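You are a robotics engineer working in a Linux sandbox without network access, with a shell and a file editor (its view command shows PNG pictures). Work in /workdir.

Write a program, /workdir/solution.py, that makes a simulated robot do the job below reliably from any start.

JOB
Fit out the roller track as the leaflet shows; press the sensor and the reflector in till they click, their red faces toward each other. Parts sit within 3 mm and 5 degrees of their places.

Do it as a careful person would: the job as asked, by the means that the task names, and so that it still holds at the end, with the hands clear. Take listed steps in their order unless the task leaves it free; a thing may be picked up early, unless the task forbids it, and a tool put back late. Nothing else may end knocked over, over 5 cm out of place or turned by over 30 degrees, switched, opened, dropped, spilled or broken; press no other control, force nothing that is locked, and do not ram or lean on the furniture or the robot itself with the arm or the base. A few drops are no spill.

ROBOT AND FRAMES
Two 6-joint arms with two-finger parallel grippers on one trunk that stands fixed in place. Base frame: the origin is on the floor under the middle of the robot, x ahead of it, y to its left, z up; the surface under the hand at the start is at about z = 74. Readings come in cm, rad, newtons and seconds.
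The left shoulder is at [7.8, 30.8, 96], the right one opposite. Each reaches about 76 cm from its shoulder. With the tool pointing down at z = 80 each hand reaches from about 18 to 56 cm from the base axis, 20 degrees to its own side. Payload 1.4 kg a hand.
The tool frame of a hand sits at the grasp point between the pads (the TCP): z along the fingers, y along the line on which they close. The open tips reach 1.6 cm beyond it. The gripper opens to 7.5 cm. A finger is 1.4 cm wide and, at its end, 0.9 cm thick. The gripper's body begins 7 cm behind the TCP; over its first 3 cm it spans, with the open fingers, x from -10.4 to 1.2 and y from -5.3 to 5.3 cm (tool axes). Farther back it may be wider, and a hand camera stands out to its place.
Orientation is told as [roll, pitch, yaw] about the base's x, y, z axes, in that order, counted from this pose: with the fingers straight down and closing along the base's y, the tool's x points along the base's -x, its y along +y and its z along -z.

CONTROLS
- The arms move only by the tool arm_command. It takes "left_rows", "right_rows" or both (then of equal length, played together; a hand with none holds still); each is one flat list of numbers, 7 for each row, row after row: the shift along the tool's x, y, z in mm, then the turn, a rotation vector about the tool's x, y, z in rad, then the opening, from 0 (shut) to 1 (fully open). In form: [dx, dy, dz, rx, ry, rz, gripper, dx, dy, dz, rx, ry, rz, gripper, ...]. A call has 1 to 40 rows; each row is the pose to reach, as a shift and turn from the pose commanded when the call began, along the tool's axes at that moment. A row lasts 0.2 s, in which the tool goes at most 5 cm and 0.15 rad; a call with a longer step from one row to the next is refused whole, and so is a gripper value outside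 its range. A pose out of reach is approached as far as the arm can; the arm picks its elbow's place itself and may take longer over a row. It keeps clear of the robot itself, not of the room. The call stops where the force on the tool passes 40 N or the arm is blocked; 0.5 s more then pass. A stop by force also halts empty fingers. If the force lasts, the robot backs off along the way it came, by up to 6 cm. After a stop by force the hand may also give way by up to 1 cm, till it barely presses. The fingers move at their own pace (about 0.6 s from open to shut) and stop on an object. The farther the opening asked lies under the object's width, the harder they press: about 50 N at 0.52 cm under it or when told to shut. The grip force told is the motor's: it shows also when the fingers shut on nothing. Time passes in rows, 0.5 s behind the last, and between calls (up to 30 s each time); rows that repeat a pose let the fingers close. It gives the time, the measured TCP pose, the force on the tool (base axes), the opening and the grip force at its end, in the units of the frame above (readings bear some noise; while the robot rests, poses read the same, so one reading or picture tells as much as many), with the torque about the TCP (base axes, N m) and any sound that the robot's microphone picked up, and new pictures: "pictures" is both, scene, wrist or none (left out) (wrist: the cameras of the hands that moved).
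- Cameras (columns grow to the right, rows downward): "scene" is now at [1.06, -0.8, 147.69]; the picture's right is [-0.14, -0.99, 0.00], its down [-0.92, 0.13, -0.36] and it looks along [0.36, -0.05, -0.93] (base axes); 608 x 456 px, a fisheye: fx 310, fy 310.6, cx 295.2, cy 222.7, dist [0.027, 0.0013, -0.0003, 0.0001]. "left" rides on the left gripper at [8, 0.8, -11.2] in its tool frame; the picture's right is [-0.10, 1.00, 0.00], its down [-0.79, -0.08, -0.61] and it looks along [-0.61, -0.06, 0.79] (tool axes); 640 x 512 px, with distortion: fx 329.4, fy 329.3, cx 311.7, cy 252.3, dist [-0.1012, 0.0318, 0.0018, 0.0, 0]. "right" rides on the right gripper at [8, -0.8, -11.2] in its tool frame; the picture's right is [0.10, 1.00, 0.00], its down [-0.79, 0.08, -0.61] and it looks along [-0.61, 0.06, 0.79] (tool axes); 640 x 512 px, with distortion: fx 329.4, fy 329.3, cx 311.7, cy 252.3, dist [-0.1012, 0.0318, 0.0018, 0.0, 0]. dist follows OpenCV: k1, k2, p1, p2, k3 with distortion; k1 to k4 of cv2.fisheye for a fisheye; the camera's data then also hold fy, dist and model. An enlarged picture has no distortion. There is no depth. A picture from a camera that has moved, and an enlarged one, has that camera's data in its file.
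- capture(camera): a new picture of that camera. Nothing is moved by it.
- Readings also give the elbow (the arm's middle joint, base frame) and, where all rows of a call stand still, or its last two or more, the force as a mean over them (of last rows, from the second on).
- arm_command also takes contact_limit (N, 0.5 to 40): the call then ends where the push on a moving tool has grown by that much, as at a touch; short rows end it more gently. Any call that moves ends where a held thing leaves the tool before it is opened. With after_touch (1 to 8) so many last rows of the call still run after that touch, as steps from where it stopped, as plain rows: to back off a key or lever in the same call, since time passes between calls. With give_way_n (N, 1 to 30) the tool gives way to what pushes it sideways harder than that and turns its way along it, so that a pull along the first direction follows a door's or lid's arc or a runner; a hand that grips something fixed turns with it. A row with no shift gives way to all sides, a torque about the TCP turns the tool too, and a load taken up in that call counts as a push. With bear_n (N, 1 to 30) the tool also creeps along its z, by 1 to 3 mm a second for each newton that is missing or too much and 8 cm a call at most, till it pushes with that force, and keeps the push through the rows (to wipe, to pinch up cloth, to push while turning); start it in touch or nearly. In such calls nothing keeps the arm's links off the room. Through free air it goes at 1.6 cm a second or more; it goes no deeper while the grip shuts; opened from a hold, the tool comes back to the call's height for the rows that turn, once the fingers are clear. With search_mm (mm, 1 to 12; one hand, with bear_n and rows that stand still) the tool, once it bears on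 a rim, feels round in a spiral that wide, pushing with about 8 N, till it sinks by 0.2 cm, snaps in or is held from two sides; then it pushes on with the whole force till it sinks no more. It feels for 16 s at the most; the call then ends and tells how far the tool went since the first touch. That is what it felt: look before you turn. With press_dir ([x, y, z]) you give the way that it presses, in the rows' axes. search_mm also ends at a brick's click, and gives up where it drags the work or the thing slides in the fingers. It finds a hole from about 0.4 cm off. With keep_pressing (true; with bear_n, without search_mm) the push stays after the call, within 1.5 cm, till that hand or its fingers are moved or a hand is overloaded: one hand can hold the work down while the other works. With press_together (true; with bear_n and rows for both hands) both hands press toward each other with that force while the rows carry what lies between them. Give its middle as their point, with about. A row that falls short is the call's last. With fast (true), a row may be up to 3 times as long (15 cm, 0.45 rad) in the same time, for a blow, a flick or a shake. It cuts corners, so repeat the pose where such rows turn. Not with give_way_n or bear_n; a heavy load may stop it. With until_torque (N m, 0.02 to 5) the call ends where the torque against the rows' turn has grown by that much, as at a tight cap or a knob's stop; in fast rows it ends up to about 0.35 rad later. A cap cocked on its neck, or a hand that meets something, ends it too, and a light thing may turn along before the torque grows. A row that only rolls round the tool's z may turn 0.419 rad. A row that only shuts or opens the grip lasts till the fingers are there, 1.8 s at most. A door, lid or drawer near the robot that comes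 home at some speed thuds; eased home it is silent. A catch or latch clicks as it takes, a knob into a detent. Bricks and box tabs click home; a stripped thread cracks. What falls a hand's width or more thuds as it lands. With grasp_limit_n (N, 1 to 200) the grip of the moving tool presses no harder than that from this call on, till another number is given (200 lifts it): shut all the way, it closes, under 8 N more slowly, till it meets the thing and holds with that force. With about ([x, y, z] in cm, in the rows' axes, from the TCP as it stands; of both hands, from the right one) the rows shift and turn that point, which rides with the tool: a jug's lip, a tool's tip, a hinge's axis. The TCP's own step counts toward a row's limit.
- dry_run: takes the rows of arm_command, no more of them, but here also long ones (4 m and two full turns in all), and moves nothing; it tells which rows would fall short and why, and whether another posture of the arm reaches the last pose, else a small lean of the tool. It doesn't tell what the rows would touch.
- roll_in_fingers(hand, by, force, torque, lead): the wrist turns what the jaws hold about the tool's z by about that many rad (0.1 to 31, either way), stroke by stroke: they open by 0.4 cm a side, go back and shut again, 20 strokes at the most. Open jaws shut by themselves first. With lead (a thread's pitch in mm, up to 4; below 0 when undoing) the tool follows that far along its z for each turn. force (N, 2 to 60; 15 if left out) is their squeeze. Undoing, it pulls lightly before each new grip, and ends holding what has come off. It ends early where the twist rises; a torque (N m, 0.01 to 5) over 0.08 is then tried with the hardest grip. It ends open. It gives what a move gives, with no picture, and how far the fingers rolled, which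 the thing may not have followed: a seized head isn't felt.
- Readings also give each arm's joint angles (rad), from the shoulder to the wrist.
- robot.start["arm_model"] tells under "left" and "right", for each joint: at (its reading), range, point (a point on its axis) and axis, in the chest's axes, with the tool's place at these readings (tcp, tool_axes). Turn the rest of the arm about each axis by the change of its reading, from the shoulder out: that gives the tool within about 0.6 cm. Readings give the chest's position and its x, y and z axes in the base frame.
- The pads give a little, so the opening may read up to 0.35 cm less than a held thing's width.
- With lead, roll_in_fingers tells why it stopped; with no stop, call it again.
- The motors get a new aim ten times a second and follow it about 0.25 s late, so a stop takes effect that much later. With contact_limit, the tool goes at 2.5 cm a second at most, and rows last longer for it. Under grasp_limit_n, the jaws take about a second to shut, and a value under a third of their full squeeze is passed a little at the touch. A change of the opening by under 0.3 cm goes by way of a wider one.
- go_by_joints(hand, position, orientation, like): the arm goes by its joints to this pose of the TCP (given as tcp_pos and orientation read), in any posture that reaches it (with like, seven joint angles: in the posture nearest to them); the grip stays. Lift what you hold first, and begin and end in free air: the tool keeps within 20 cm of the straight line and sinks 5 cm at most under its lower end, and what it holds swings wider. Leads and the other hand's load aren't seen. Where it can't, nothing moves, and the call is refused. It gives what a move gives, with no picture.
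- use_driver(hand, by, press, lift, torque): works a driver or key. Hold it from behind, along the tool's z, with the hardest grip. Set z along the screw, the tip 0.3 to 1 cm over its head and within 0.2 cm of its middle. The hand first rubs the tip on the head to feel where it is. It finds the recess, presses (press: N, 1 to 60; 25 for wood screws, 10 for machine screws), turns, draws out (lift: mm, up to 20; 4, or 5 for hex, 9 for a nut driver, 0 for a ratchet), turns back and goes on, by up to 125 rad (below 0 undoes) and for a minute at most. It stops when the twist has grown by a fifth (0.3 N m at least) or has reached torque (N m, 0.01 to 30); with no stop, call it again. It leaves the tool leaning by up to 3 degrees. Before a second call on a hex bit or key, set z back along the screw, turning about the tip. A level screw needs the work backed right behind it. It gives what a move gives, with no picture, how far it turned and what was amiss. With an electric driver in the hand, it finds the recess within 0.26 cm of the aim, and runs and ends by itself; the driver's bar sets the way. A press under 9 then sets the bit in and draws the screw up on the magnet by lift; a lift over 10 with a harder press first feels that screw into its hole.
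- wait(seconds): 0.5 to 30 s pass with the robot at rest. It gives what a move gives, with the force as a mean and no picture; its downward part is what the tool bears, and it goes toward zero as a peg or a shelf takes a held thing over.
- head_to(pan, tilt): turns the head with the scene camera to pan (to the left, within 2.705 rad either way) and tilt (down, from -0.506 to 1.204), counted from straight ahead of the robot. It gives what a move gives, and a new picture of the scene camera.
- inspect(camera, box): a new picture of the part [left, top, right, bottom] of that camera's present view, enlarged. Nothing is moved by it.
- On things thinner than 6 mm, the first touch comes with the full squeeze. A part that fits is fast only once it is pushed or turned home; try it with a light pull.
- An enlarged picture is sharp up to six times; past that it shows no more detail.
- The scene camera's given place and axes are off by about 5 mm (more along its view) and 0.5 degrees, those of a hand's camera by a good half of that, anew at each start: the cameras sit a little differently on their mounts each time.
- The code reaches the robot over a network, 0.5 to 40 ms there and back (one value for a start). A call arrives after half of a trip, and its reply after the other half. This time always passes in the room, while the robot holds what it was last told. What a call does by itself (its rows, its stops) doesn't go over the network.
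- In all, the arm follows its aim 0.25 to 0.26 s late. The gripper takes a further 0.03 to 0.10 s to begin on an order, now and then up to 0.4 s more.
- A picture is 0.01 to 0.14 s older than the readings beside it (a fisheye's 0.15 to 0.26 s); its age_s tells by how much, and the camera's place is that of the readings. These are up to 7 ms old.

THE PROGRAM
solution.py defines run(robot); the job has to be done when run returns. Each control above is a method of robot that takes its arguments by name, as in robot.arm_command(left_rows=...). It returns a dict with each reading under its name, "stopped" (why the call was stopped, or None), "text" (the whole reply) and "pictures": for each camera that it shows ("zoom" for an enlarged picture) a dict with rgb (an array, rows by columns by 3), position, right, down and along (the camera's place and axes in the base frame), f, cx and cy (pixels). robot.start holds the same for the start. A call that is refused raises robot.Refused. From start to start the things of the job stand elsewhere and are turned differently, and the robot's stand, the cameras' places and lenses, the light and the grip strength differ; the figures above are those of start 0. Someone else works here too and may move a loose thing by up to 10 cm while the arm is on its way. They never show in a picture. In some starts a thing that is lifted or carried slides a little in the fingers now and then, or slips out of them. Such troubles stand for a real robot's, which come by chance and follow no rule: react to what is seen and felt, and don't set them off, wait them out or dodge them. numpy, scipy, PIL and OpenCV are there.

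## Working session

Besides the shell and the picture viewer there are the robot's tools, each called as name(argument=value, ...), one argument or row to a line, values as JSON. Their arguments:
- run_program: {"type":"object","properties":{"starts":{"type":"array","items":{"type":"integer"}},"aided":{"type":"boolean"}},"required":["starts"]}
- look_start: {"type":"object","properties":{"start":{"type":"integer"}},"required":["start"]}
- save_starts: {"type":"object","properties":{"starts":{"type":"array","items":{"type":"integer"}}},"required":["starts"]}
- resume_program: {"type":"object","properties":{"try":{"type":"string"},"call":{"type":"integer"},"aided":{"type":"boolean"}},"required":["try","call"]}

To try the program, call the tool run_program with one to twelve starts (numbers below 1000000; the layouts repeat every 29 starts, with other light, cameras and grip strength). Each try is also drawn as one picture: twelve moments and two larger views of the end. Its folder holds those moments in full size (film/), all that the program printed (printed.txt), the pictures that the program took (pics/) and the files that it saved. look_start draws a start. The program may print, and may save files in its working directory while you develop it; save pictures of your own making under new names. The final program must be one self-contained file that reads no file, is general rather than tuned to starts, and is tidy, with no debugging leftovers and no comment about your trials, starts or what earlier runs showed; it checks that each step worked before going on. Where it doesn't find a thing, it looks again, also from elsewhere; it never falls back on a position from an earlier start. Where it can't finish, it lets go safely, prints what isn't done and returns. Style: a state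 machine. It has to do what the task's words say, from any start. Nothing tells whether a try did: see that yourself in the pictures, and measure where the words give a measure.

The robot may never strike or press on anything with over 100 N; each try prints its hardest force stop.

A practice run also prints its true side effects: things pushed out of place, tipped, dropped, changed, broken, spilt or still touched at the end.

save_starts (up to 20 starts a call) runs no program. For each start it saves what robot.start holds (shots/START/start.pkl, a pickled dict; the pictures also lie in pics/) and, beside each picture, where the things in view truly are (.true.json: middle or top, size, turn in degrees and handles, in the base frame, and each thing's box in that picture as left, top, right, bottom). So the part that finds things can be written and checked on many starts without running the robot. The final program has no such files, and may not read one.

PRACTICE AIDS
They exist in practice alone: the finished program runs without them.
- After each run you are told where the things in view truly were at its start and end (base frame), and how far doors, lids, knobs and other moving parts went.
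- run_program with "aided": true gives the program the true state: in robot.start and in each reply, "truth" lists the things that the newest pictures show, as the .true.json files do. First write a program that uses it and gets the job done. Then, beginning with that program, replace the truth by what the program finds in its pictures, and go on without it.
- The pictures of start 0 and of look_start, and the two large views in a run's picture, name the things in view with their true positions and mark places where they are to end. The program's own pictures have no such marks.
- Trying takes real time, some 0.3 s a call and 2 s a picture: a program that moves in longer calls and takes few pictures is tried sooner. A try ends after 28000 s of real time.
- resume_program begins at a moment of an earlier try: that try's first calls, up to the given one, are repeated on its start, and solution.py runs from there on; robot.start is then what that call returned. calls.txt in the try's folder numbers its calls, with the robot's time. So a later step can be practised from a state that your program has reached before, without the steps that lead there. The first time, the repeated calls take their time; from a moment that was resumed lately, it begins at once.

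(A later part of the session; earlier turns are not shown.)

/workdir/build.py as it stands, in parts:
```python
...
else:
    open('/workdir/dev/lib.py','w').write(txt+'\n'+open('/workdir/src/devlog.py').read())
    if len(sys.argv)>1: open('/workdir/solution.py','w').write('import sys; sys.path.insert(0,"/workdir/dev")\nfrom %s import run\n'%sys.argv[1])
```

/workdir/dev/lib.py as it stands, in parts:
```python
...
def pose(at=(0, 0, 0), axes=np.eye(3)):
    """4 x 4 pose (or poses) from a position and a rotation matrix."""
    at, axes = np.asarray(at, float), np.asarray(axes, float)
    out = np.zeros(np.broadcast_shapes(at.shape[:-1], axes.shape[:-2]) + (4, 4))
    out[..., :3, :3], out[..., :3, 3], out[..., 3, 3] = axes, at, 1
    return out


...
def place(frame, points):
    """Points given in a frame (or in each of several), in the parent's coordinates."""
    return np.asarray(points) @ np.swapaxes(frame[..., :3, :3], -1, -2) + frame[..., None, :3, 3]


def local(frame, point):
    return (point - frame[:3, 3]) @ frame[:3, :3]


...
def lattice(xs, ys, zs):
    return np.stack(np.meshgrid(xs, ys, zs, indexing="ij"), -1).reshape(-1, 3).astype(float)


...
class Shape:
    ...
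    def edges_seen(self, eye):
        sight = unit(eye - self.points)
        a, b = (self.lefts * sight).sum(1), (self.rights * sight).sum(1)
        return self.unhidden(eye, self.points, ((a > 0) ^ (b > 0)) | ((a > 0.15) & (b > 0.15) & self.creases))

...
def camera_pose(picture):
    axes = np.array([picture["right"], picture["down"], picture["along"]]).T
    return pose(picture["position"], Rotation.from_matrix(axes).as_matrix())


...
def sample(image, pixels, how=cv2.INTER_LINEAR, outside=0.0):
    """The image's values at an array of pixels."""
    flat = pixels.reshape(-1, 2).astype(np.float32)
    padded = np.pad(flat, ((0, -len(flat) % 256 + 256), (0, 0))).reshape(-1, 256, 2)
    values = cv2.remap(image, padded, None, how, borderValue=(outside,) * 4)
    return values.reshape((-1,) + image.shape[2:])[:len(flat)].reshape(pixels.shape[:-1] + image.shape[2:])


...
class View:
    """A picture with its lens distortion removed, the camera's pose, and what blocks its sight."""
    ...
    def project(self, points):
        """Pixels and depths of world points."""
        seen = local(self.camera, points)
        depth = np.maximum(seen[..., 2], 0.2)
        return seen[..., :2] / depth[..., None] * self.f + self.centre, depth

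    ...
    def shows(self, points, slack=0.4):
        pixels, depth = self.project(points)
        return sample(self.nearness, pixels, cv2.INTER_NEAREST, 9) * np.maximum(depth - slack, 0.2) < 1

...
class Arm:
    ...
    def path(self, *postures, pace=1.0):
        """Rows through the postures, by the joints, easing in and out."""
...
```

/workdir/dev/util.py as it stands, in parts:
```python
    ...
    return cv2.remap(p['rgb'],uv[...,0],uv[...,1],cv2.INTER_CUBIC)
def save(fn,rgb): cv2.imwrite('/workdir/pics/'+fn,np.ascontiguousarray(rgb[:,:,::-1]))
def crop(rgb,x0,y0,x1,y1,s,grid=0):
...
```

run_program(
  starts=[0,1,2,3,4,5,6,7],
  aided=true,
)

```text
start 0: the program ran to its end; ended at 9 s after 12 calls; force stops 0; side effects: none; picture: runs/012_start0/film.png
truly, at the start (base frame, cm): steel roller middle [35.5, 14.8, 75.7], turned -90.0 degrees; steel roller middle [35.5, 35.0, 75.1], turned -111.0 degrees; brake roller middle [47.5, 32.6, 75.6], turned 32.0 degrees; steel roller middle [41.7, -4.2, 75.9], turned 169.0 degrees; steel roller middle [57.3, 14.8, 75.4], turned -73.0 degrees; brake roller middle [26.7, 8.7, 75.1], turned 4.0 degrees; steel roller middle [48.6, 16.1, 75.7], turned -11.0 degrees; side guide middle [43.8, -38.7, 74.9], turned 0.0 degrees; side guide middle [40.9, -43.8, 74.9], turned 0.0 degrees; end stop middle [49.7, -49.8, 77.6], turned -90.0 degrees; light sensor middle [38.0, -34.3, 76.1], turned -129.0 degrees; reflector middle [49.1, -32.8, 76.4], turned 150.0 degrees; pallet box middle [35.5, 45.6, 75.8], turned -90.0 degrees; pallet box middle [35.5, 50.8, 75.8], turned -90.0 degrees; pallet box middle [35.5, 56.0, 75.8], turned -90.0 degrees; pallet box middle [35.5, 61.2, 75.8], turned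 -90.0 degrees
truly, at the end (base frame, cm): steel roller middle [35.5, 14.8, 75.7], turned -90.0 degrees; steel roller middle [35.5, 35.0, 75.1], turned -111.0 degrees; brake roller middle [47.5, 32.6, 75.6], turned 32.0 degrees; steel roller middle [41.7, -4.2, 75.9], turned 169.0 degrees; steel roller middle [57.3, 14.8, 75.4], turned -73.0 degrees; brake roller middle [26.7, 8.7, 75.1], turned 4.0 degrees; steel roller middle [48.6, 16.1, 75.7], turned -11.0 degrees; side guide middle [43.8, -38.7, 74.9], turned 0.0 degrees; side guide middle [40.9, -43.8, 74.9], turned 0.0 degrees; end stop middle [49.7, -49.8, 77.6], turned -90.0 degrees; light sensor middle [38.0, -34.3, 76.1], turned -129.0 degrees; reflector middle [49.1, -32.8, 76.4], turned 150.0 degrees; solenoid valve middle [13.5, -75.0, 76.3], turned -90.0 degrees; blanking block middle [23.5, -75.0, 75.7], turned -90.0 degrees; solenoid valve middle [13.5, -83.0, 76.3], turned -90.0 degrees; pallet box middle [35.5, 56.0, 75.8], turned -90.0 degrees
True [5.39, 55.06, 99.72] [ 0.007 -0.001  0.    -0.001  0.    -0.005]
True [5.27, -55.34, 99.65] [ 0.001  0.011 -0.009 -0.001  0.     0.   ]

start 1: the program ran to its end; ended at 9 s after 12 calls; force stops 0; side effects: none; picture: runs/012_start1/film.png
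truly, at the start (base frame, cm): steel roller middle [45.3, 7.3, 75.9], turned -160.0 degrees; steel roller middle [60.6, 34.5, 75.5], turned -110.0 degrees; brake roller middle [40.1, 55.9, 75.1], turned 97.0 degrees; steel roller middle [47.1, 34.2, 75.7], turned -28.0 degrees; steel roller middle [69.6, 45.1, 75.1], turned 122.0 degrees; brake roller middle [32.2, 12.3, 75.1], turned -7.0 degrees; steel roller middle [55.0, 42.1, 75.7], turned 89.0 degrees; side guide middle [45.8, -16.5, 74.9], turned 0.0 degrees; side guide middle [51.4, -21.6, 74.9], turned 0.0 degrees; end stop middle [54.7, -29.8, 77.6], turned -90.0 degrees; light sensor middle [50.6, -12.1, 76.1], turned -94.0 degrees; reflector middle [43.7, -6.1, 77.2], turned 30.0 degrees; blanking block middle [28.5, -55.0, 75.7], turned -90.0 degrees; solenoid valve middle [18.5, -55.0, 76.3], turned -90.0 degrees; solenoid valve middle [38.5, -59.0, 76.3], turned -90.0 degrees; solenoid valve middle [28.5, -63.0, 76.3], turned -90.0 degrees
truly, at the end (base frame, cm): steel roller middle [45.3, 7.3, 75.9], turned -160.0 degrees; steel roller middle [60.6, 34.5, 75.5], turned -110.0 degrees; brake roller middle [40.1, 55.9, 75.1], turned 97.0 degrees; steel roller middle [47.1, 34.2, 75.7], turned -28.0 degrees; steel roller middle [69.6, 45.1, 75.1], turned 122.0 degrees; brake roller middle [32.2, 12.3, 75.1], turned -7.0 degrees; steel roller middle [55.0, 42.1, 75.7], turned 89.0 degrees; side guide middle [45.8, -16.5, 74.9], turned 0.0 degrees; side guide middle [51.4, -21.6, 74.9], turned 0.0 degrees; end stop middle [54.7, -29.8, 77.6], turned -90.0 degrees; light sensor middle [50.6, -12.1, 76.1], turned -94.0 degrees; reflector middle [43.7, -6.1, 77.2], turned 30.0 degrees; solenoid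 valve middle [18.5, -55.0, 76.3], turned -90.0 degrees; solenoid valve middle [18.5, -63.0, 76.3], turned -90.0 degrees; blanking block middle [28.5, -55.0, 75.7], turned -90.0 degrees; solenoid valve middle [28.5, -63.0, 76.3], turned -90.0 degrees
True [5.34, 55.04, 99.58] [ 0.005  0.001  0.003 -0.001  0.002 -0.005]
True [5.29, -55.12, 99.43] [ 0.003  0.008  0.005 -0.004  0.002 -0.007]

start 2: the program ran to its end; ended at 10 s after 12 calls; force stops 0; side effects: none; picture: runs/012_start2/film.png
truly, at the start (base frame, cm): steel roller middle [50.9, 3.3, 75.9], turned 153.0 degrees; steel roller middle [55.7, 40.3, 75.1], turned 63.0 degrees; brake roller middle [66.7, 23.3, 75.1], turned 1.0 degrees; steel roller middle [45.4, 15.3, 75.1], turned -101.0 degrees; steel roller middle [42.4, 39.9, 75.1], turned -97.0 degrees; steel roller middle [57.9, -2.2, 75.9], turned -13.0 degrees; side guide middle [53.5, -31.1, 74.9], turned -1.0 degrees; side guide middle [55.4, -34.8, 74.9], turned -1.0 degrees; end stop middle [59.7, -44.8, 77.6], turned -90.0 degrees; light sensor middle [44.2, -53.1, 76.1], turned 59.0 degrees; reflector middle [49.5, -40.5, 76.4], turned 150.0 degrees; solenoid valve middle [23.5, -70.0, 76.3], turned -90.0 degrees; blanking block middle [33.5, -70.0, 75.7], turned -90.0 degrees; solenoid valve middle [23.5, -78.0, 76.3], turned -90.0 degrees; solenoid valve middle [33.5, -78.0, 76.3], turned -90.0 degrees; solenoid valve middle [43.5, -74.0, 76.3], turned -90.0 degrees
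truly, at the end (base frame, cm): steel roller middle [50.9, 3.3, 75.9], turned 153.0 degrees; steel roller middle [55.7, 40.3, 75.1], turned 63.0 degrees; brake roller middle [66.7, 23.3, 75.1], turned 1.0 degrees; steel roller middle [45.4, 15.3, 75.1], turned -101.0 degrees; steel roller middle [42.4, 39.9, 75.1], turned -97.0 degrees; brake roller middle [53.3, 24.9, 75.7], turned -101.0 degrees; steel roller middle [57.9, -2.2, 75.9], turned -13.0 degrees; side guide middle [53.5, -31.1, 74.9], turned -1.0 degrees; side guide middle [55.4, -34.8, 74.9], turned -1.0 degrees; end stop middle [59.7, -44.8, 77.6], turned -90.0 degrees; light sensor middle [44.2, -53.1, 76.1], turned 59.0 degrees; reflector middle [49.5, -40.5, 76.4], turned 150.0 degrees; solenoid valve middle [23.5, -70.0, 76.3], turned -90.0 degrees; solenoid valve middle [23.5, -78.0, 76.3], turned -90.0 degrees; blanking block middle [33.5, -70.0, 75.7], turned -90.0 degrees; solenoid valve middle [33.5, -78.0, 76.3], turned -90.0 degrees
True [5.33, 55.11, 99.49] [ 0.003  0.006  0.003 -0.003  0.002  0.003]
True [5.37, -55.12, 99.61] [ 0.003  0.004  0.    -0.001 -0.002 -0.003]

start 3: the program ran to its end; ended at 9 s after 12 calls; force stops 0; side effects: none; picture: runs/012_start3/film.png
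truly, at the start (base frame, cm): steel roller middle [34.9, 2.8, 75.9], turned 15.0 degrees; steel roller middle [31.1, 43.1, 75.6], turned -176.0 degrees; brake roller middle [28.9, 19.3, 75.1], turned -72.0 degrees; steel roller middle [30.5, 34.4, 75.7], turned -90.0 degrees; steel roller middle [42.1, 41.6, 75.7], turned -172.0 degrees; brake roller middle [48.5, 15.9, 75.1], turned 174.0 degrees; side guide middle [41.6, -26.5, 74.9], turned 0.0 degrees; side guide middle [45.9, -32.1, 74.9], turned -172.0 degrees; end stop middle [44.7, -39.8, 77.6], turned -90.0 degrees; light sensor middle [52.5, -45.5, 76.1], turned -74.0 degrees; reflector middle [28.3, -45.2, 76.4], turned -80.0 degrees; blanking block middle [18.5, -65.0, 75.7], turned -90.0 degrees; solenoid valve middle [28.5, -69.0, 76.3], turned -90.0 degrees; solenoid valve middle [8.5, -65.0, 76.3], turned -90.0 degrees; solenoid valve middle [18.5, -73.0, 76.3], turned -90.0 degrees; leaflet middle [59.2, -1.8, 87.3], turned -91.0 degrees
truly, at the end (base frame, cm): steel roller middle [34.9, 2.8, 75.9], turned 15.0 degrees; steel roller middle [31.1, 43.1, 75.6], turned -176.0 degrees; brake roller middle [28.9, 19.3, 75.1], turned -72.0 degrees; steel roller middle [30.5, 34.4, 75.7], turned -90.0 degrees; steel roller middle [42.1, 41.6, 75.7], turned -172.0 degrees; brake roller middle [48.5, 15.9, 75.1], turned 174.0 degrees; steel roller middle [58.7, 37.2, 75.1], turned 172.0 degrees; side guide middle [41.6, -26.5, 74.9], turned 0.0 degrees; side guide middle [45.9, -32.1, 74.9], turned -172.0 degrees; end stop middle [44.7, -39.8, 77.6], turned -90.0 degrees; light sensor middle [52.5, -45.5, 76.1], turned -74.0 degrees; reflector middle [28.3, -45.2, 76.4], turned -80.0 degrees;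 solenoid valve middle [8.5, -65.0, 76.3], turned -90.0 degrees; blanking block middle [18.5, -65.0, 75.7], turned -90.0 degrees; solenoid valve middle [8.5, -73.0, 76.3], turned -90.0 degrees; solenoid valve middle [18.5, -73.0, 76.3], turned -90.0 degrees
True [5.33, 55.01, 99.61] [ 0.001  0.004  0.002  0.003 -0.002  0.   ]
True [5.27, -55.1, 99.53] [ 0.     0.002  0.005 -0.004  0.    -0.005]

start 4: the program ran to its end; ended at 9 s after 12 calls; force stops 0; side effects: none; picture: runs/012_start4/film.png
truly, at the start (base frame, cm): steel roller middle [35.5, 24.8, 75.7], turned -90.0 degrees; steel roller middle [39.3, 43.2, 75.1], turned 92.0 degrees; brake roller middle [63.0, 33.3, 75.1], turned -155.0 degrees; steel roller middle [33.7, 16.4, 75.9], turned -77.0 degrees; steel roller middle [57.5, 42.5, 75.1], turned -99.0 degrees; brake roller middle [46.6, 21.5, 75.6], turned 0.0 degrees; steel roller middle [33.4, 47.3, 75.1], turned -88.0 degrees; side guide middle [42.9, -27.9, 74.9], turned 2.0 degrees; side guide middle [41.4, -32.5, 74.9], turned 1.0 degrees; end stop middle [49.7, -39.8, 77.6], turned -90.0 degrees; light sensor middle [60.8, -42.6, 76.1], turned 161.0 degrees; reflector middle [50.9, -14.0, 76.4], turned -99.0 degrees; blanking block middle [23.5, -65.0, 75.7], turned -90.0 degrees; solenoid valve middle [33.5, -69.0, 76.3], turned -90.0 degrees; solenoid valve middle [23.5, -73.0, 76.3], turned -90.0 degrees; leaflet middle [63.6, -2.5, 87.3], turned -90.0 degrees
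truly, at the end (base frame, cm): steel roller middle [35.5, 24.8, 75.7], turned -90.0 degrees; steel roller middle [39.3, 43.2, 75.1], turned 92.0 degrees; brake roller middle [63.0, 33.3, 75.1], turned -155.0 degrees; steel roller middle [33.7, 16.4, 75.9], turned -77.0 degrees; steel roller middle [57.5, 42.5, 75.1], turned -99.0 degrees; brake roller middle [46.6, 21.5, 75.6], turned 0.0 degrees; steel roller middle [33.4, 47.3, 75.1], turned -88.0 degrees; side guide middle [42.9, -27.9, 74.9], turned 2.0 degrees; side guide middle [41.4, -32.5, 74.9], turned 1.0 degrees; end stop middle [49.7, -39.8, 77.6], turned -90.0 degrees; light sensor middle [60.8, -42.6, 76.1], turned 161.0 degrees; reflector middle [50.9, -14.0, 76.4], turned -99.0 degrees; solenoid valve middle [13.5, -65.0, 76.3], turned -90.0 degrees; solenoid valve middle [13.5, -73.0, 76.3], turned -90.0 degrees; blanking block middle [23.5, -65.0, 75.7], turned -90.0 degrees; solenoid valve middle [23.5, -73.0, 76.3], turned -90.0 degrees
True [5.45, 55.09, 99.74] [ 0.01  -0.001  0.    -0.001  0.005  0.003]
True [5.28, -54.99, 99.68] [ 0.005 -0.003  0.005 -0.001  0.005 -0.003]

start 5: the program ran to its end; ended at 9 s after 12 calls; force stops 0; side effects: none; picture: runs/012_start5/film.png
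truly, at the start (base frame, cm): steel roller middle [36.2, 17.7, 75.8], turned 151.0 degrees; steel roller middle [26.4, 45.0, 75.1], turned 88.0 degrees; brake roller middle [51.9, 35.2, 75.4], turned -74.0 degrees; steel roller middle [30.5, 34.4, 75.7], turned -90.0 degrees; steel roller middle [48.3, 22.5, 75.7], turned 110.0 degrees; brake roller middle [35.9, 43.1, 75.6], turned 172.0 degrees; steel roller middle [33.6, 4.9, 75.9], turned 154.0 degrees; side guide middle [41.7, -27.4, 74.9], turned -4.0 degrees; side guide middle [50.5, -33.8, 74.9], turned -6.0 degrees; end stop middle [44.7, -39.8, 77.6], turned -90.0 degrees; light sensor middle [36.4, -10.7, 76.9], turned -79.0 degrees; reflector middle [34.3, -46.6, 76.4], turned -143.0 degrees; blanking block middle [18.5, -65.0, 75.7], turned -90.0 degrees; solenoid valve middle [28.5, -69.0, 76.3], turned -90.0 degrees; solenoid valve middle [8.5, -65.0, 76.3], turned -90.0 degrees; leaflet middle [56.4, -2.6, 87.3], turned -90.0 degrees
truly, at the end (base frame, cm): steel roller middle [36.2, 17.7, 75.8], turned 151.0 degrees; steel roller middle [26.4, 45.0, 75.1], turned 88.0 degrees; brake roller middle [51.9, 35.2, 75.4], turned -74.0 degrees; steel roller middle [30.5, 34.4, 75.7], turned -90.0 degrees; steel roller middle [48.3, 22.5, 75.7], turned 110.0 degrees; brake roller middle [35.9, 43.1, 75.6], turned 172.0 degrees; steel roller middle [33.6, 4.9, 75.9], turned 154.0 degrees; side guide middle [41.7, -27.4, 74.9], turned -4.0 degrees; side guide middle [50.5, -33.8, 74.9], turned -6.0 degrees; end stop middle [44.7, -39.8, 77.6], turned -90.0 degrees; light sensor middle [36.4, -10.7, 76.9], turned -79.0 degrees; reflector middle [34.3, -46.6, 76.4], turned -143.0 degrees; solenoid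 valve middle [8.5, -65.0, 76.3], turned -90.0 degrees; blanking block middle [18.5, -65.0, 75.7], turned -90.0 degrees; solenoid valve middle [8.5, -73.0, 76.3], turned -90.0 degrees; solenoid valve middle [18.5, -73.0, 76.3], turned -90.0 degrees
True [5.51, 55.3, 99.68] [ 0.01   0.008 -0.005 -0.001  0.003  0.005]
True [5.35, -55.01, 99.6] [ 0.007 -0.005  0.007 -0.004  0.003 -0.007]

start 6: the program ran to its end; ended at 10 s after 12 calls; force stops 0; side effects: none; picture: runs/012_start6/film.png
truly, at the start (base frame, cm): steel roller middle [26.6, 14.7, 75.1], turned -176.0 degrees; steel roller middle [33.0, 48.4, 75.1], turned -110.0 degrees; brake roller middle [39.6, -5.4, 75.9], turned 152.0 degrees; steel roller middle [60.2, 28.5, 75.1], turned -11.0 degrees; steel roller middle [43.1, 43.6, 75.5], turned 139.0 degrees; brake roller middle [33.8, 31.8, 75.7], turned 1.0 degrees; steel roller middle [38.5, 19.8, 75.1], turned -89.0 degrees; side guide middle [50.7, -28.6, 74.9], turned 2.0 degrees; side guide middle [41.9, -34.1, 74.9], turned 4.0 degrees; end stop middle [49.7, -39.8, 77.6], turned -90.0 degrees; light sensor middle [28.6, -42.5, 76.1], turned 31.0 degrees; reflector middle [31.2, -28.5, 76.4], turned 113.0 degrees; leaflet middle [62.6, -3.1, 87.3], turned -89.0 degrees
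truly, at the end (base frame, cm): steel roller middle [26.6, 14.7, 75.1], turned -176.0 degrees; steel roller middle [33.0, 48.4, 75.1], turned -110.0 degrees; brake roller middle [39.6, -5.4, 75.9], turned 152.0 degrees; steel roller middle [60.2, 28.5, 75.1], turned -11.0 degrees; steel roller middle [43.1, 43.6, 75.5], turned 139.0 degrees; brake roller middle [33.8, 31.8, 75.7], turned 1.0 degrees; steel roller middle [38.5, 19.8, 75.1], turned -89.0 degrees; side guide middle [50.7, -28.6, 74.9], turned 2.0 degrees; side guide middle [41.9, -34.1, 74.9], turned 4.0 degrees; end stop middle [49.7, -39.8, 77.6], turned -90.0 degrees; light sensor middle [28.6, -42.5, 76.1], turned 31.0 degrees; reflector middle [31.2, -28.5, 76.4], turned 113.0 degrees; solenoid valve middle [13.5, -65.0, 76.3], turned -90.0 degrees; solenoid valve middle [13.5, -73.0, 76.3], turned -90.0 degrees; blanking block middle [23.5, -65.0, 75.7], turned -90.0 degrees; solenoid valve middle [23.5, -73.0, 76.3], turned -90.0 degrees
True [5.39, 55.27, 99.74] [ 0.007  0.006 -0.007  0.001  0.003  0.007]
True [5.41, -55.05, 99.62] [0.005 0.002 0.002 0.001 0.002 0.007]

start 7: the program ran to its end; ended at 10 s after 12 calls; force stops 0; side effects: none; picture: runs/012_start7/film.png
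truly, at the start (base frame, cm): steel roller middle [36.3, 42.5, 75.6], turned 162.0 degrees; steel roller middle [70.2, 27.1, 75.1], turned 162.0 degrees; brake roller middle [38.3, 19.6, 75.1], turned 80.0 degrees; steel roller middle [40.5, 34.4, 75.7], turned -90.0 degrees; steel roller middle [52.6, 43.8, 75.4], turned 132.0 degrees; brake roller middle [46.9, 16.8, 75.9], turned 180.0 degrees; steel roller middle [54.1, 28.0, 75.7], turned 0.0 degrees; side guide middle [51.2, -27.7, 74.9], turned 1.0 degrees; side guide middle [50.2, -32.8, 74.9], turned 6.0 degrees; end stop middle [54.7, -39.8, 77.6], turned -90.0 degrees; light sensor middle [34.3, -13.1, 76.1], turned -134.0 degrees; pallet box middle [40.5, 55.6, 75.8], turned -90.0 degrees; leaflet middle [66.2, -3.2, 87.3], turned -90.0 degrees; pallet box middle [40.5, 60.8, 75.8], turned -90.0 degrees
truly, at the end (base frame, cm): steel roller middle [36.3, 42.5, 75.6], turned 162.0 degrees; steel roller middle [70.2, 27.1, 75.1], turned 162.0 degrees; brake roller middle [38.3, 19.6, 75.1], turned 80.0 degrees; steel roller middle [40.5, 34.4, 75.7], turned -90.0 degrees; steel roller middle [52.6, 43.8, 75.4], turned 132.0 degrees; brake roller middle [46.9, 16.8, 75.9], turned 180.0 degrees; steel roller middle [54.1, 28.0, 75.7], turned 0.0 degrees; side guide middle [51.2, -27.7, 74.9], turned 1.0 degrees; side guide middle [50.2, -32.8, 74.9], turned 6.0 degrees; end stop middle [54.7, -39.8, 77.6], turned -90.0 degrees; light sensor middle [34.3, -13.1, 76.1], turned -134.0 degrees; reflector middle [32.9, -41.4, 76.4], turned -133.0 degrees; solenoid valve middle [18.5, -65.0, 76.3], turned -90.0 degrees; solenoid valve middle [18.5, -73.0, 76.3], turned -90.0 degrees; blanking block middle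 [28.5, -65.0, 75.7], turned -90.0 degrees; solenoid valve middle [28.5, -73.0, 76.3], turned -90.0 degrees
True [5.5, 55.13, 99.84] [ 0.01   0.001 -0.005  0.004  0.003  0.007]
True [5.56, -55.21, 99.53] [ 0.01   0.011 -0.002 -0.001  0.     0.009]
```

run_program(
  starts=[8,9,10,11,12,13,14],
  aided=true,
)

```text
start 8: the program ran to its end; ended at 9 s after 12 calls; force stops 0; side effects: none; picture: runs/013_start8/film.png
truly, at the start (base frame, cm): steel roller middle [34.1, 11.3, 75.1], turned 2.0 degrees; steel roller middle [37.1, 41.4, 75.1], turned 88.0 degrees; brake roller middle [63.5, 22.1, 75.1], turned -134.0 degrees; steel roller middle [47.7, 37.8, 75.6], turned 9.0 degrees; steel roller middle [53.4, 25.5, 75.7], turned -17.0 degrees; brake roller middle [43.1, -6.9, 75.9], turned 171.0 degrees; steel roller middle [47.3, 14.2, 75.1], turned 107.0 degrees; side guide middle [47.0, -31.4, 74.9], turned 0.0 degrees; side guide middle [58.5, -38.8, 74.9], turned -8.0 degrees; end stop middle [54.7, -44.8, 77.6], turned -90.0 degrees; light sensor middle [38.5, -36.4, 76.1], turned -170.0 degrees; reflector middle [55.8, -16.1, 76.4], turned 101.0 degrees; blanking block middle [28.5, -70.0, 75.7], turned -90.0 degrees; solenoid valve middle [18.5, -70.0, 76.3], turned -90.0 degrees; solenoid valve middle [38.5, -74.0, 76.3], turned -90.0 degrees; solenoid valve middle [28.5, -78.0, 76.3], turned -90.0 degrees
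truly, at the end (base frame, cm): steel roller middle [34.1, 11.3, 75.1], turned 2.0 degrees; steel roller middle [37.1, 41.4, 75.1], turned 88.0 degrees; brake roller middle [63.5, 22.1, 75.1], turned -134.0 degrees; steel roller middle [47.7, 37.8, 75.6], turned 9.0 degrees; steel roller middle [53.4, 25.5, 75.7], turned -17.0 degrees; brake roller middle [43.1, -6.9, 75.9], turned 171.0 degrees; steel roller middle [47.3, 14.2, 75.1], turned 107.0 degrees; side guide middle [47.0, -31.4, 74.9], turned 0.0 degrees; side guide middle [58.5, -38.8, 74.9], turned -8.0 degrees; end stop middle [54.7, -44.8, 77.6], turned -90.0 degrees; light sensor middle [38.5, -36.4, 76.1], turned -170.0 degrees; reflector middle [55.8, -16.1, 76.4], turned 101.0 degrees; solenoid valve middle [18.5, -70.0, 76.3], turned -90.0 degrees; solenoid valve middle [18.5, -78.0, 76.3], turned -90.0 degrees; blanking block middle [28.5, -70.0, 75.7], turned -90.0 degrees; solenoid valve middle [28.5, -78.0, 76.3], turned -90.0 degrees
True [5.33, 55.02, 99.49] [ 0.003 -0.003  0.012 -0.01   0.     0.   ]
True [5.36, -55.11, 99.84] [ 0.007 -0.003 -0.004  0.001  0.002 -0.005]

start 9: the program ran to its end; ended at 9 s after 12 calls; force stops 0; side effects: none; picture: runs/013_start9/film.png
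truly, at the start (base frame, cm): steel roller middle [30.7, 29.5, 75.4], turned 160.0 degrees; steel roller middle [37.1, 55.8, 75.1], turned -76.0 degrees; brake roller middle [55.6, 39.0, 75.5], turned 81.0 degrees; steel roller middle [62.5, 32.8, 75.1], turned -71.0 degrees; steel roller middle [45.4, 30.9, 75.6], turned -29.0 degrees; brake roller middle [52.0, 49.4, 75.8], turned -74.0 degrees; steel roller middle [47.9, 44.4, 75.7], turned -90.0 degrees; side guide middle [43.7, -17.2, 74.9], turned 0.0 degrees; side guide middle [47.3, -24.4, 74.9], turned -180.0 degrees; end stop middle [49.7, -29.8, 77.6], turned -90.0 degrees; light sensor middle [42.2, -6.7, 76.9], turned -41.0 degrees; reflector middle [49.2, -20.6, 76.4], turned -165.0 degrees; blanking block middle [23.5, -55.0, 75.7], turned -90.0 degrees; solenoid valve middle [33.5, -59.0, 76.3], turned -90.0 degrees; solenoid valve middle [23.5, -63.0, 76.3], turned -90.0 degrees; leaflet middle [62.5, 6.6, 87.3], turned -92.0 degrees
truly, at the end (base frame, cm): steel roller middle [30.7, 29.5, 75.4], turned 160.0 degrees; steel roller middle [37.1, 55.8, 75.1], turned -76.0 degrees; brake roller middle [55.6, 39.0, 75.5], turned 81.0 degrees; steel roller middle [62.5, 32.8, 75.1], turned -71.0 degrees; steel roller middle [45.4, 30.9, 75.6], turned -29.0 degrees; brake roller middle [52.0, 49.4, 75.8], turned -74.0 degrees; steel roller middle [47.9, 44.4, 75.7], turned -90.0 degrees; side guide middle [43.7, -17.2, 74.9], turned 0.0 degrees; side guide middle [47.3, -24.4, 74.9], turned -180.0 degrees; end stop middle [49.7, -29.8, 77.6], turned -90.0 degrees; light sensor middle [42.2, -6.7, 76.9], turned -41.0 degrees; reflector middle [49.2, -20.6, 76.4], turned -165.0 degrees; solenoid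 valve middle [13.5, -55.0, 76.3], turned -90.0 degrees; solenoid valve middle [13.5, -63.0, 76.3], turned -90.0 degrees; blanking block middle [23.5, -55.0, 75.7], turned -90.0 degrees; solenoid valve middle [23.5, -63.0, 76.3], turned -90.0 degrees
True [5.27, 55.0, 99.45] [ 0.003 -0.005  0.016 -0.011  0.003  0.002]
True [5.32, -54.97, 99.62] [ 0.005 -0.006  0.01  -0.006  0.003 -0.003]

start 10: the program ran to its end; ended at 10 s after 12 calls; force stops 0; side effects: none; picture: runs/013_start10/film.png
truly, at the start (base frame, cm): steel roller middle [48.9, 24.7, 75.7], turned -80.0 degrees; steel roller middle [45.9, 19.8, 75.1], turned -106.0 degrees; brake roller middle [55.2, 3.0, 75.1], turned -6.0 degrees; steel roller middle [67.1, 30.2, 75.1], turned -174.0 degrees; steel roller middle [63.1, 42.9, 75.1], turned 25.0 degrees; brake roller middle [31.9, 35.7, 75.1], turned -7.0 degrees; steel roller middle [49.5, 44.4, 75.1], turned 102.0 degrees; side guide middle [47.4, -25.6, 74.9], turned -1.0 degrees; side guide middle [56.3, -32.5, 74.9], turned -2.0 degrees; end stop middle [54.7, -39.8, 77.6], turned -90.0 degrees; light sensor middle [32.8, -34.2, 76.1], turned 85.0 degrees; reflector middle [47.4, -21.9, 76.4], turned -162.0 degrees; pallet box middle [40.5, 55.6, 75.8], turned -90.0 degrees; pallet box middle [40.5, 60.8, 75.8], turned -90.0 degrees; pallet box middle [40.5, 66.0, 75.8], turned -90.0 degrees; pallet box middle [40.5, 71.2, 75.8], turned -90.0 degrees
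truly, at the end (base frame, cm): steel roller middle [48.9, 24.7, 75.7], turned -80.0 degrees; steel roller middle [45.9, 19.8, 75.1], turned -106.0 degrees; brake roller middle [55.2, 3.0, 75.1], turned -6.0 degrees; steel roller middle [67.1, 30.2, 75.1], turned -174.0 degrees; steel roller middle [63.1, 42.9, 75.1], turned 25.0 degrees; brake roller middle [31.9, 35.7, 75.1], turned -7.0 degrees; steel roller middle [49.5, 44.4, 75.1], turned 102.0 degrees; side guide middle [47.4, -25.6, 74.9], turned -1.0 degrees; side guide middle [56.3, -32.5, 74.9], turned -2.0 degrees; end stop middle [54.7, -39.8, 77.6], turned -90.0 degrees; light sensor middle [32.8, -34.2, 76.1], turned 85.0 degrees; reflector middle [47.4, -21.9, 76.4], turned -162.0 degrees; solenoid valve middle [18.5, -65.0, 76.3], turned -90.0 degrees; solenoid valve middle [18.5, -73.0, 76.3], turned -90.0 degrees; blanking block middle [28.5, -65.0, 75.7], turned -90.0 degrees; solenoid valve middle [28.5, -73.0, 76.3], turned -90.0 degrees
True [5.2, 55.13, 99.68] [ 0.003  0.004 -0.002  0.001  0.005 -0.007]
True [5.25, -55.19, 99.67] [ 0.     0.006 -0.004  0.001  0.002  0.002]

start 11: the program ran to its end; ended at 9 s after 12 calls; force stops 0; side effects: none; picture: runs/013_start11/film.png
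truly, at the start (base frame, cm): steel roller middle [42.7, 1.4, 75.9], turned 162.0 degrees; steel roller middle [52.6, 20.8, 75.8], turned 7.0 degrees; brake roller middle [42.7, 20.1, 75.1], turned -79.0 degrees; steel roller middle [40.5, 34.4, 75.7], turned -90.0 degrees; steel roller middle [66.5, 23.6, 75.1], turned 118.0 degrees; brake roller middle [40.5, 29.6, 75.7], turned -90.0 degrees; steel roller middle [31.7, 46.5, 75.1], turned -42.0 degrees; side guide middle [48.7, -27.2, 74.9], turned 0.0 degrees; side guide middle [57.5, -34.4, 74.9], turned 0.0 degrees; end stop middle [54.7, -39.8, 77.6], turned -90.0 degrees; light sensor middle [55.3, -21.7, 76.1], turned 115.0 degrees; reflector middle [55.0, -46.0, 76.4], turned -110.0 degrees; blanking block middle [28.5, -65.0, 75.7], turned -90.0 degrees; solenoid valve middle [18.5, -65.0, 76.3], turned -90.0 degrees; solenoid valve middle [38.5, -69.0, 76.3], turned -90.0 degrees; solenoid valve middle [28.5, -73.0, 76.3], turned -90.0 degrees
truly, at the end (base frame, cm): steel roller middle [42.7, 1.4, 75.9], turned 162.0 degrees; steel roller middle [52.6, 20.8, 75.8], turned 7.0 degrees; brake roller middle [42.7, 20.1, 75.1], turned -79.0 degrees; steel roller middle [40.5, 34.4, 75.7], turned -90.0 degrees; steel roller middle [66.5, 23.6, 75.1], turned 118.0 degrees; brake roller middle [40.5, 29.6, 75.7], turned -90.0 degrees; steel roller middle [31.7, 46.5, 75.1], turned -42.0 degrees; side guide middle [48.7, -27.2, 74.9], turned 0.0 degrees; side guide middle [57.5, -34.4, 74.9], turned 0.0 degrees; end stop middle [54.7, -39.8, 77.6], turned -90.0 degrees; light sensor middle [55.3, -21.7, 76.1], turned 115.0 degrees; reflector middle [55.0, -46.0, 76.4], turned -110.0 degrees; solenoid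 valve middle [18.5, -65.0, 76.3], turned -90.0 degrees; solenoid valve middle [18.5, -73.0, 76.3], turned -90.0 degrees; blanking block middle [28.5, -65.0, 75.7], turned -90.0 degrees; solenoid valve middle [28.5, -73.0, 76.3], turned -90.0 degrees
True [5.31, 55.02, 99.78] [ 0.003  0.004 -0.005  0.008  0.002  0.   ]
True [5.41, -55.14, 99.89] [ 0.008  0.001 -0.007  0.004  0.005  0.   ]

start 12: the program ran to its end; ended at 9 s after 12 calls; force stops 0; side effects: none; picture: runs/013_start12/film.png
truly, at the start (base frame, cm): steel roller middle [50.4, 5.9, 75.1], turned -180.0 degrees; steel roller middle [35.5, 29.2, 75.7], turned -90.0 degrees; brake roller middle [26.5, 7.3, 75.1], turned -177.0 degrees; steel roller middle [42.0, 35.5, 75.1], turned 65.0 degrees; steel roller middle [37.4, 10.0, 75.4], turned 62.0 degrees; brake roller middle [62.0, 15.6, 75.1], turned -130.0 degrees; side guide middle [44.7, -36.9, 74.9], turned -4.0 degrees; side guide middle [49.4, -42.8, 74.9], turned 2.0 degrees; end stop middle [49.7, -49.8, 77.6], turned -90.0 degrees; light sensor middle [61.1, -50.1, 76.1], turned 53.0 degrees; reflector middle [32.1, -42.4, 76.4], turned -68.0 degrees; blanking block middle [23.5, -75.0, 75.7], turned -90.0 degrees; solenoid valve middle [33.5, -79.0, 76.3], turned -90.0 degrees; solenoid valve middle [23.5, -83.0, 76.3], turned -90.0 degrees
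truly, at the end (base frame, cm): steel roller middle [50.4, 5.9, 75.1], turned -180.0 degrees; steel roller middle [35.5, 29.2, 75.7], turned -90.0 degrees; brake roller middle [26.5, 7.3, 75.1], turned -177.0 degrees; steel roller middle [42.0, 35.5, 75.1], turned 65.0 degrees; steel roller middle [37.4, 10.0, 75.4], turned 62.0 degrees; brake roller middle [62.0, 15.6, 75.1], turned -130.0 degrees; steel roller middle [47.9, 24.4, 75.7], turned -90.0 degrees; side guide middle [44.7, -36.9, 74.9], turned -4.0 degrees; side guide middle [49.4, -42.8, 74.9], turned 2.0 degrees; end stop middle [49.7, -49.8, 77.6], turned -90.0 degrees; light sensor middle [61.1, -50.1, 76.1], turned 53.0 degrees; reflector middle [32.1, -42.4, 76.4], turned -68.0 degrees; solenoid valve middle [13.5, -75.0, 76.3], turned -90.0 degrees; blanking block middle [23.5, -75.0, 75.7], turned -90.0 degrees; solenoid valve middle [13.5, -83.0, 76.3], turned -90.0 degrees; pallet box middle [35.5, 56.0, 75.8], turned -90.0 degrees
True [5.32, 55.1, 99.69] [ 0.005  0.002 -0.002  0.001  0.003  0.005]
True [5.39, -55.14, 99.83] [ 0.005  0.001 -0.007  0.004  0.    -0.003]

start 13: the program ran to its end; ended at 8 s after 12 calls; force stops 0; side effects: none; picture: runs/013_start13/film.png
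truly, at the start (base frame, cm): steel roller middle [58.1, 32.4, 75.7], turned -78.0 degrees; steel roller middle [32.1, 26.6, 75.1], turned 171.0 degrees; steel roller middle [40.5, 34.4, 75.7], turned -90.0 degrees; steel roller middle [55.1, 19.4, 75.4], turned 24.0 degrees; brake roller middle [40.2, 42.9, 75.6], turned -144.0 degrees; steel roller middle [44.8, 10.6, 75.9], turned -146.0 degrees; side guide middle [51.2, -27.6, 74.9], turned -2.0 degrees; side guide middle [57.2, -33.4, 74.9], turned 2.0 degrees; end stop middle [54.7, -39.8, 77.6], turned -90.0 degrees; light sensor middle [33.8, -46.1, 76.1], turned -23.0 degrees; reflector middle [46.7, -46.2, 76.4], turned -93.0 degrees; blanking block middle [28.5, -65.0, 75.7], turned -90.0 degrees; solenoid valve middle [38.5, -69.0, 76.3], turned -90.0 degrees; solenoid valve middle [28.5, -73.0, 76.3], turned -90.0 degrees; pallet box middle [40.5, 55.6, 75.8], turned -90.0 degrees
truly, at the end (base frame, cm): steel roller middle [58.1, 32.4, 75.7], turned -78.0 degrees; steel roller middle [32.1, 26.6, 75.1], turned 171.0 degrees; brake roller middle [61.0, 40.7, 75.5], turned -89.0 degrees; steel roller middle [40.5, 34.4, 75.7], turned -90.0 degrees; steel roller middle [55.1, 19.4, 75.4], turned 24.0 degrees; brake roller middle [40.2, 42.9, 75.6], turned -144.0 degrees; steel roller middle [44.8, 10.6, 75.9], turned -146.0 degrees; side guide middle [51.2, -27.6, 74.9], turned -2.0 degrees; side guide middle [57.2, -33.4, 74.9], turned 2.0 degrees; end stop middle [54.7, -39.8, 77.6], turned -90.0 degrees; light sensor middle [33.8, -46.1, 76.1], turned -23.0 degrees; reflector middle [46.7, -46.2, 76.4], turned -93.0 degrees; solenoid valve middle [18.5, -65.0, 76.3], turned -90.0 degrees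; solenoid valve middle [18.5, -73.0, 76.3], turned -90.0 degrees; blanking block middle [28.5, -65.0, 75.7], turned -90.0 degrees; solenoid valve middle [28.5, -73.0, 76.3], turned -90.0 degrees
True [5.62, 55.17, 99.67] [ 0.012  0.006 -0.005  0.003  0.     0.01 ]
True [5.31, -54.93, 99.74] [ 0.005 -0.01   0.009 -0.004  0.003 -0.007]

start 14: the program ran to its end; ended at 9 s after 12 calls; force stops 0; side effects: none; picture: runs/013_start14/film.png
truly, at the start (base frame, cm): steel roller middle [47.1, 20.6, 75.1], turned 13.0 degrees; steel roller middle [23.2, 47.4, 75.1], turned 156.0 degrees; brake roller middle [46.7, 50.1, 75.1], turned -116.0 degrees; steel roller middle [36.4, 18.9, 75.9], turned 7.0 degrees; steel roller middle [38.2, 48.0, 75.6], turned 176.0 degrees; brake roller middle [57.7, 33.6, 75.1], turned 14.0 degrees; steel roller middle [36.5, 33.0, 75.7], turned 154.0 degrees; side guide middle [42.0, -22.2, 74.9], turned -1.0 degrees; side guide middle [40.2, -29.2, 74.9], turned 170.0 degrees; end stop middle [44.7, -34.8, 77.6], turned -90.0 degrees; light sensor middle [23.9, -19.3, 76.1], turned -4.0 degrees; reflector middle [56.7, -38.1, 76.4], turned -153.0 degrees; leaflet middle [59.0, 4.0, 87.3], turned -90.0 degrees
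truly, at the end (base frame, cm): steel roller middle [47.1, 20.6, 75.1], turned 13.0 degrees; steel roller middle [23.2, 47.4, 75.1], turned 156.0 degrees; brake roller middle [46.7, 50.1, 75.1], turned -116.0 degrees; steel roller middle [36.4, 18.9, 75.9], turned 7.0 degrees; steel roller middle [38.2, 48.0, 75.6], turned 176.0 degrees; brake roller middle [57.7, 33.6, 75.1], turned 14.0 degrees; steel roller middle [36.5, 33.0, 75.7], turned 154.0 degrees; side guide middle [42.0, -22.2, 74.9], turned -1.0 degrees; side guide middle [40.2, -29.2, 74.9], turned 170.0 degrees; end stop middle [44.7, -34.8, 77.6], turned -90.0 degrees; light sensor middle [23.9, -19.3, 76.1], turned -4.0 degrees; reflector middle [56.7, -38.1, 76.4], turned -153.0 degrees; solenoid valve middle [8.5, -60.0, 76.3], turned -90.0 degrees; solenoid valve middle [8.5, -68.0, 76.3], turned -90.0 degrees; blanking block middle [18.5, -60.0, 75.7], turned -90.0 degrees; solenoid valve middle [18.5, -68.0, 76.3], turned -90.0 degrees
True [5.38, 55.29, 99.56] [ 0.007  0.009 -0.004 -0.003  0.002  0.003]
True [5.37, -55.25, 99.71] [ 0.007  0.006 -0.007  0.001  0.003 -0.002]
```

```bash
cd /workdir; cat > dev/tk.py <<'E'
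import sys; sys.path.insert(0,'/workdir/dev')
from lib import *
import pickle,glob,time
np.set_printoptions(precision=2,suppress=True,linewidth=170)
def save(fn,rgb): cv2.imwrite('/workdir/pics/'+fn,np.ascontiguousarray(rgb[:,:,::-1]))
def data(s): return pickle.load(open(sorted(glob.glob(f'/workdir/runs/01[23]_start{s}/D.pkl'))[-1],'rb'))
def tile(ims,cols):
    h=max(i.shape[0] for i in ims); w=max(i.shape[1] for i in ims)
    ims=[np.pad(i,((0,h-i.shape[0]),(0,w-i.shape[1]),(0,0))) for i in ims]; ims+=[ims[0]*0]*(-len(ims)%cols)
    return np.vstack([np.hstack(ims[k:k+cols]) for k in range(0,len(ims),cols)])
def ortho(views,z,x0,x1,y0,y1,s):
    P=lattice(np.arange(x1,x0,-1/s),np.arange(y1,y0,-1/s),[z]).reshape(len(np.arange(x1,x0,-1/s)),-1,3); out=np.zeros(P.shape,np.uint8)
    for v in views:
        uv=v.project(P)[0]; ok=sample(v.void,uv,cv2.INTER_NEAREST,9)==0; out[ok]=sample(v.rgb,uv)[ok]
    return out
def draw(im,v,sh,fr,col=(255,0,255),s=1):
    i=sh.edges_seen(local(fr,v.eye)); P=place(fr,sh.points[i]); P=P[v.shows(P)]
    for u,w in (v.project(P)[0]+.5)*s-.5: cv2.circle(im,(int(u*16),int(w*16)),10,col,-1,cv2.LINE_AA,4)
    return im
E
cat > /tmp/t.py <<'E'
from tk import *
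ims=[];lf=[]
for s in range(15):
    D=data(s); W=pose(-D['track']); vs=[View(p,W@camera_pose(p)) for p in D['zooms']]
    im=ortho(vs,0.6,-22,30,-58,58,5.4); cv2.putText(im,str(s),(4,20),0,.7,(255,255,0),2); ims.append(im); lf.append(cv2.resize(D['leaflet']['rgb'],None,fx=.62,fy=.62,interpolation=cv2.INTER_AREA))
save('a.png',tile(ims,3)); save('b.png',tile(lf,5))
E
cd dev; PYTHONPATH=. python /tmp/t.py
```

```text
Traceback (most recent call last):
  File "/tmp/t.py", line 1, in <module>
    from tk import *
  File "/workdir/dev/tk.py", line 2, in <module>
    from lib import *
  File "/workdir/dev/lib.py", line 11, in <module>
    import cv2
ModuleNotFoundError: No module named 'cv2'
```

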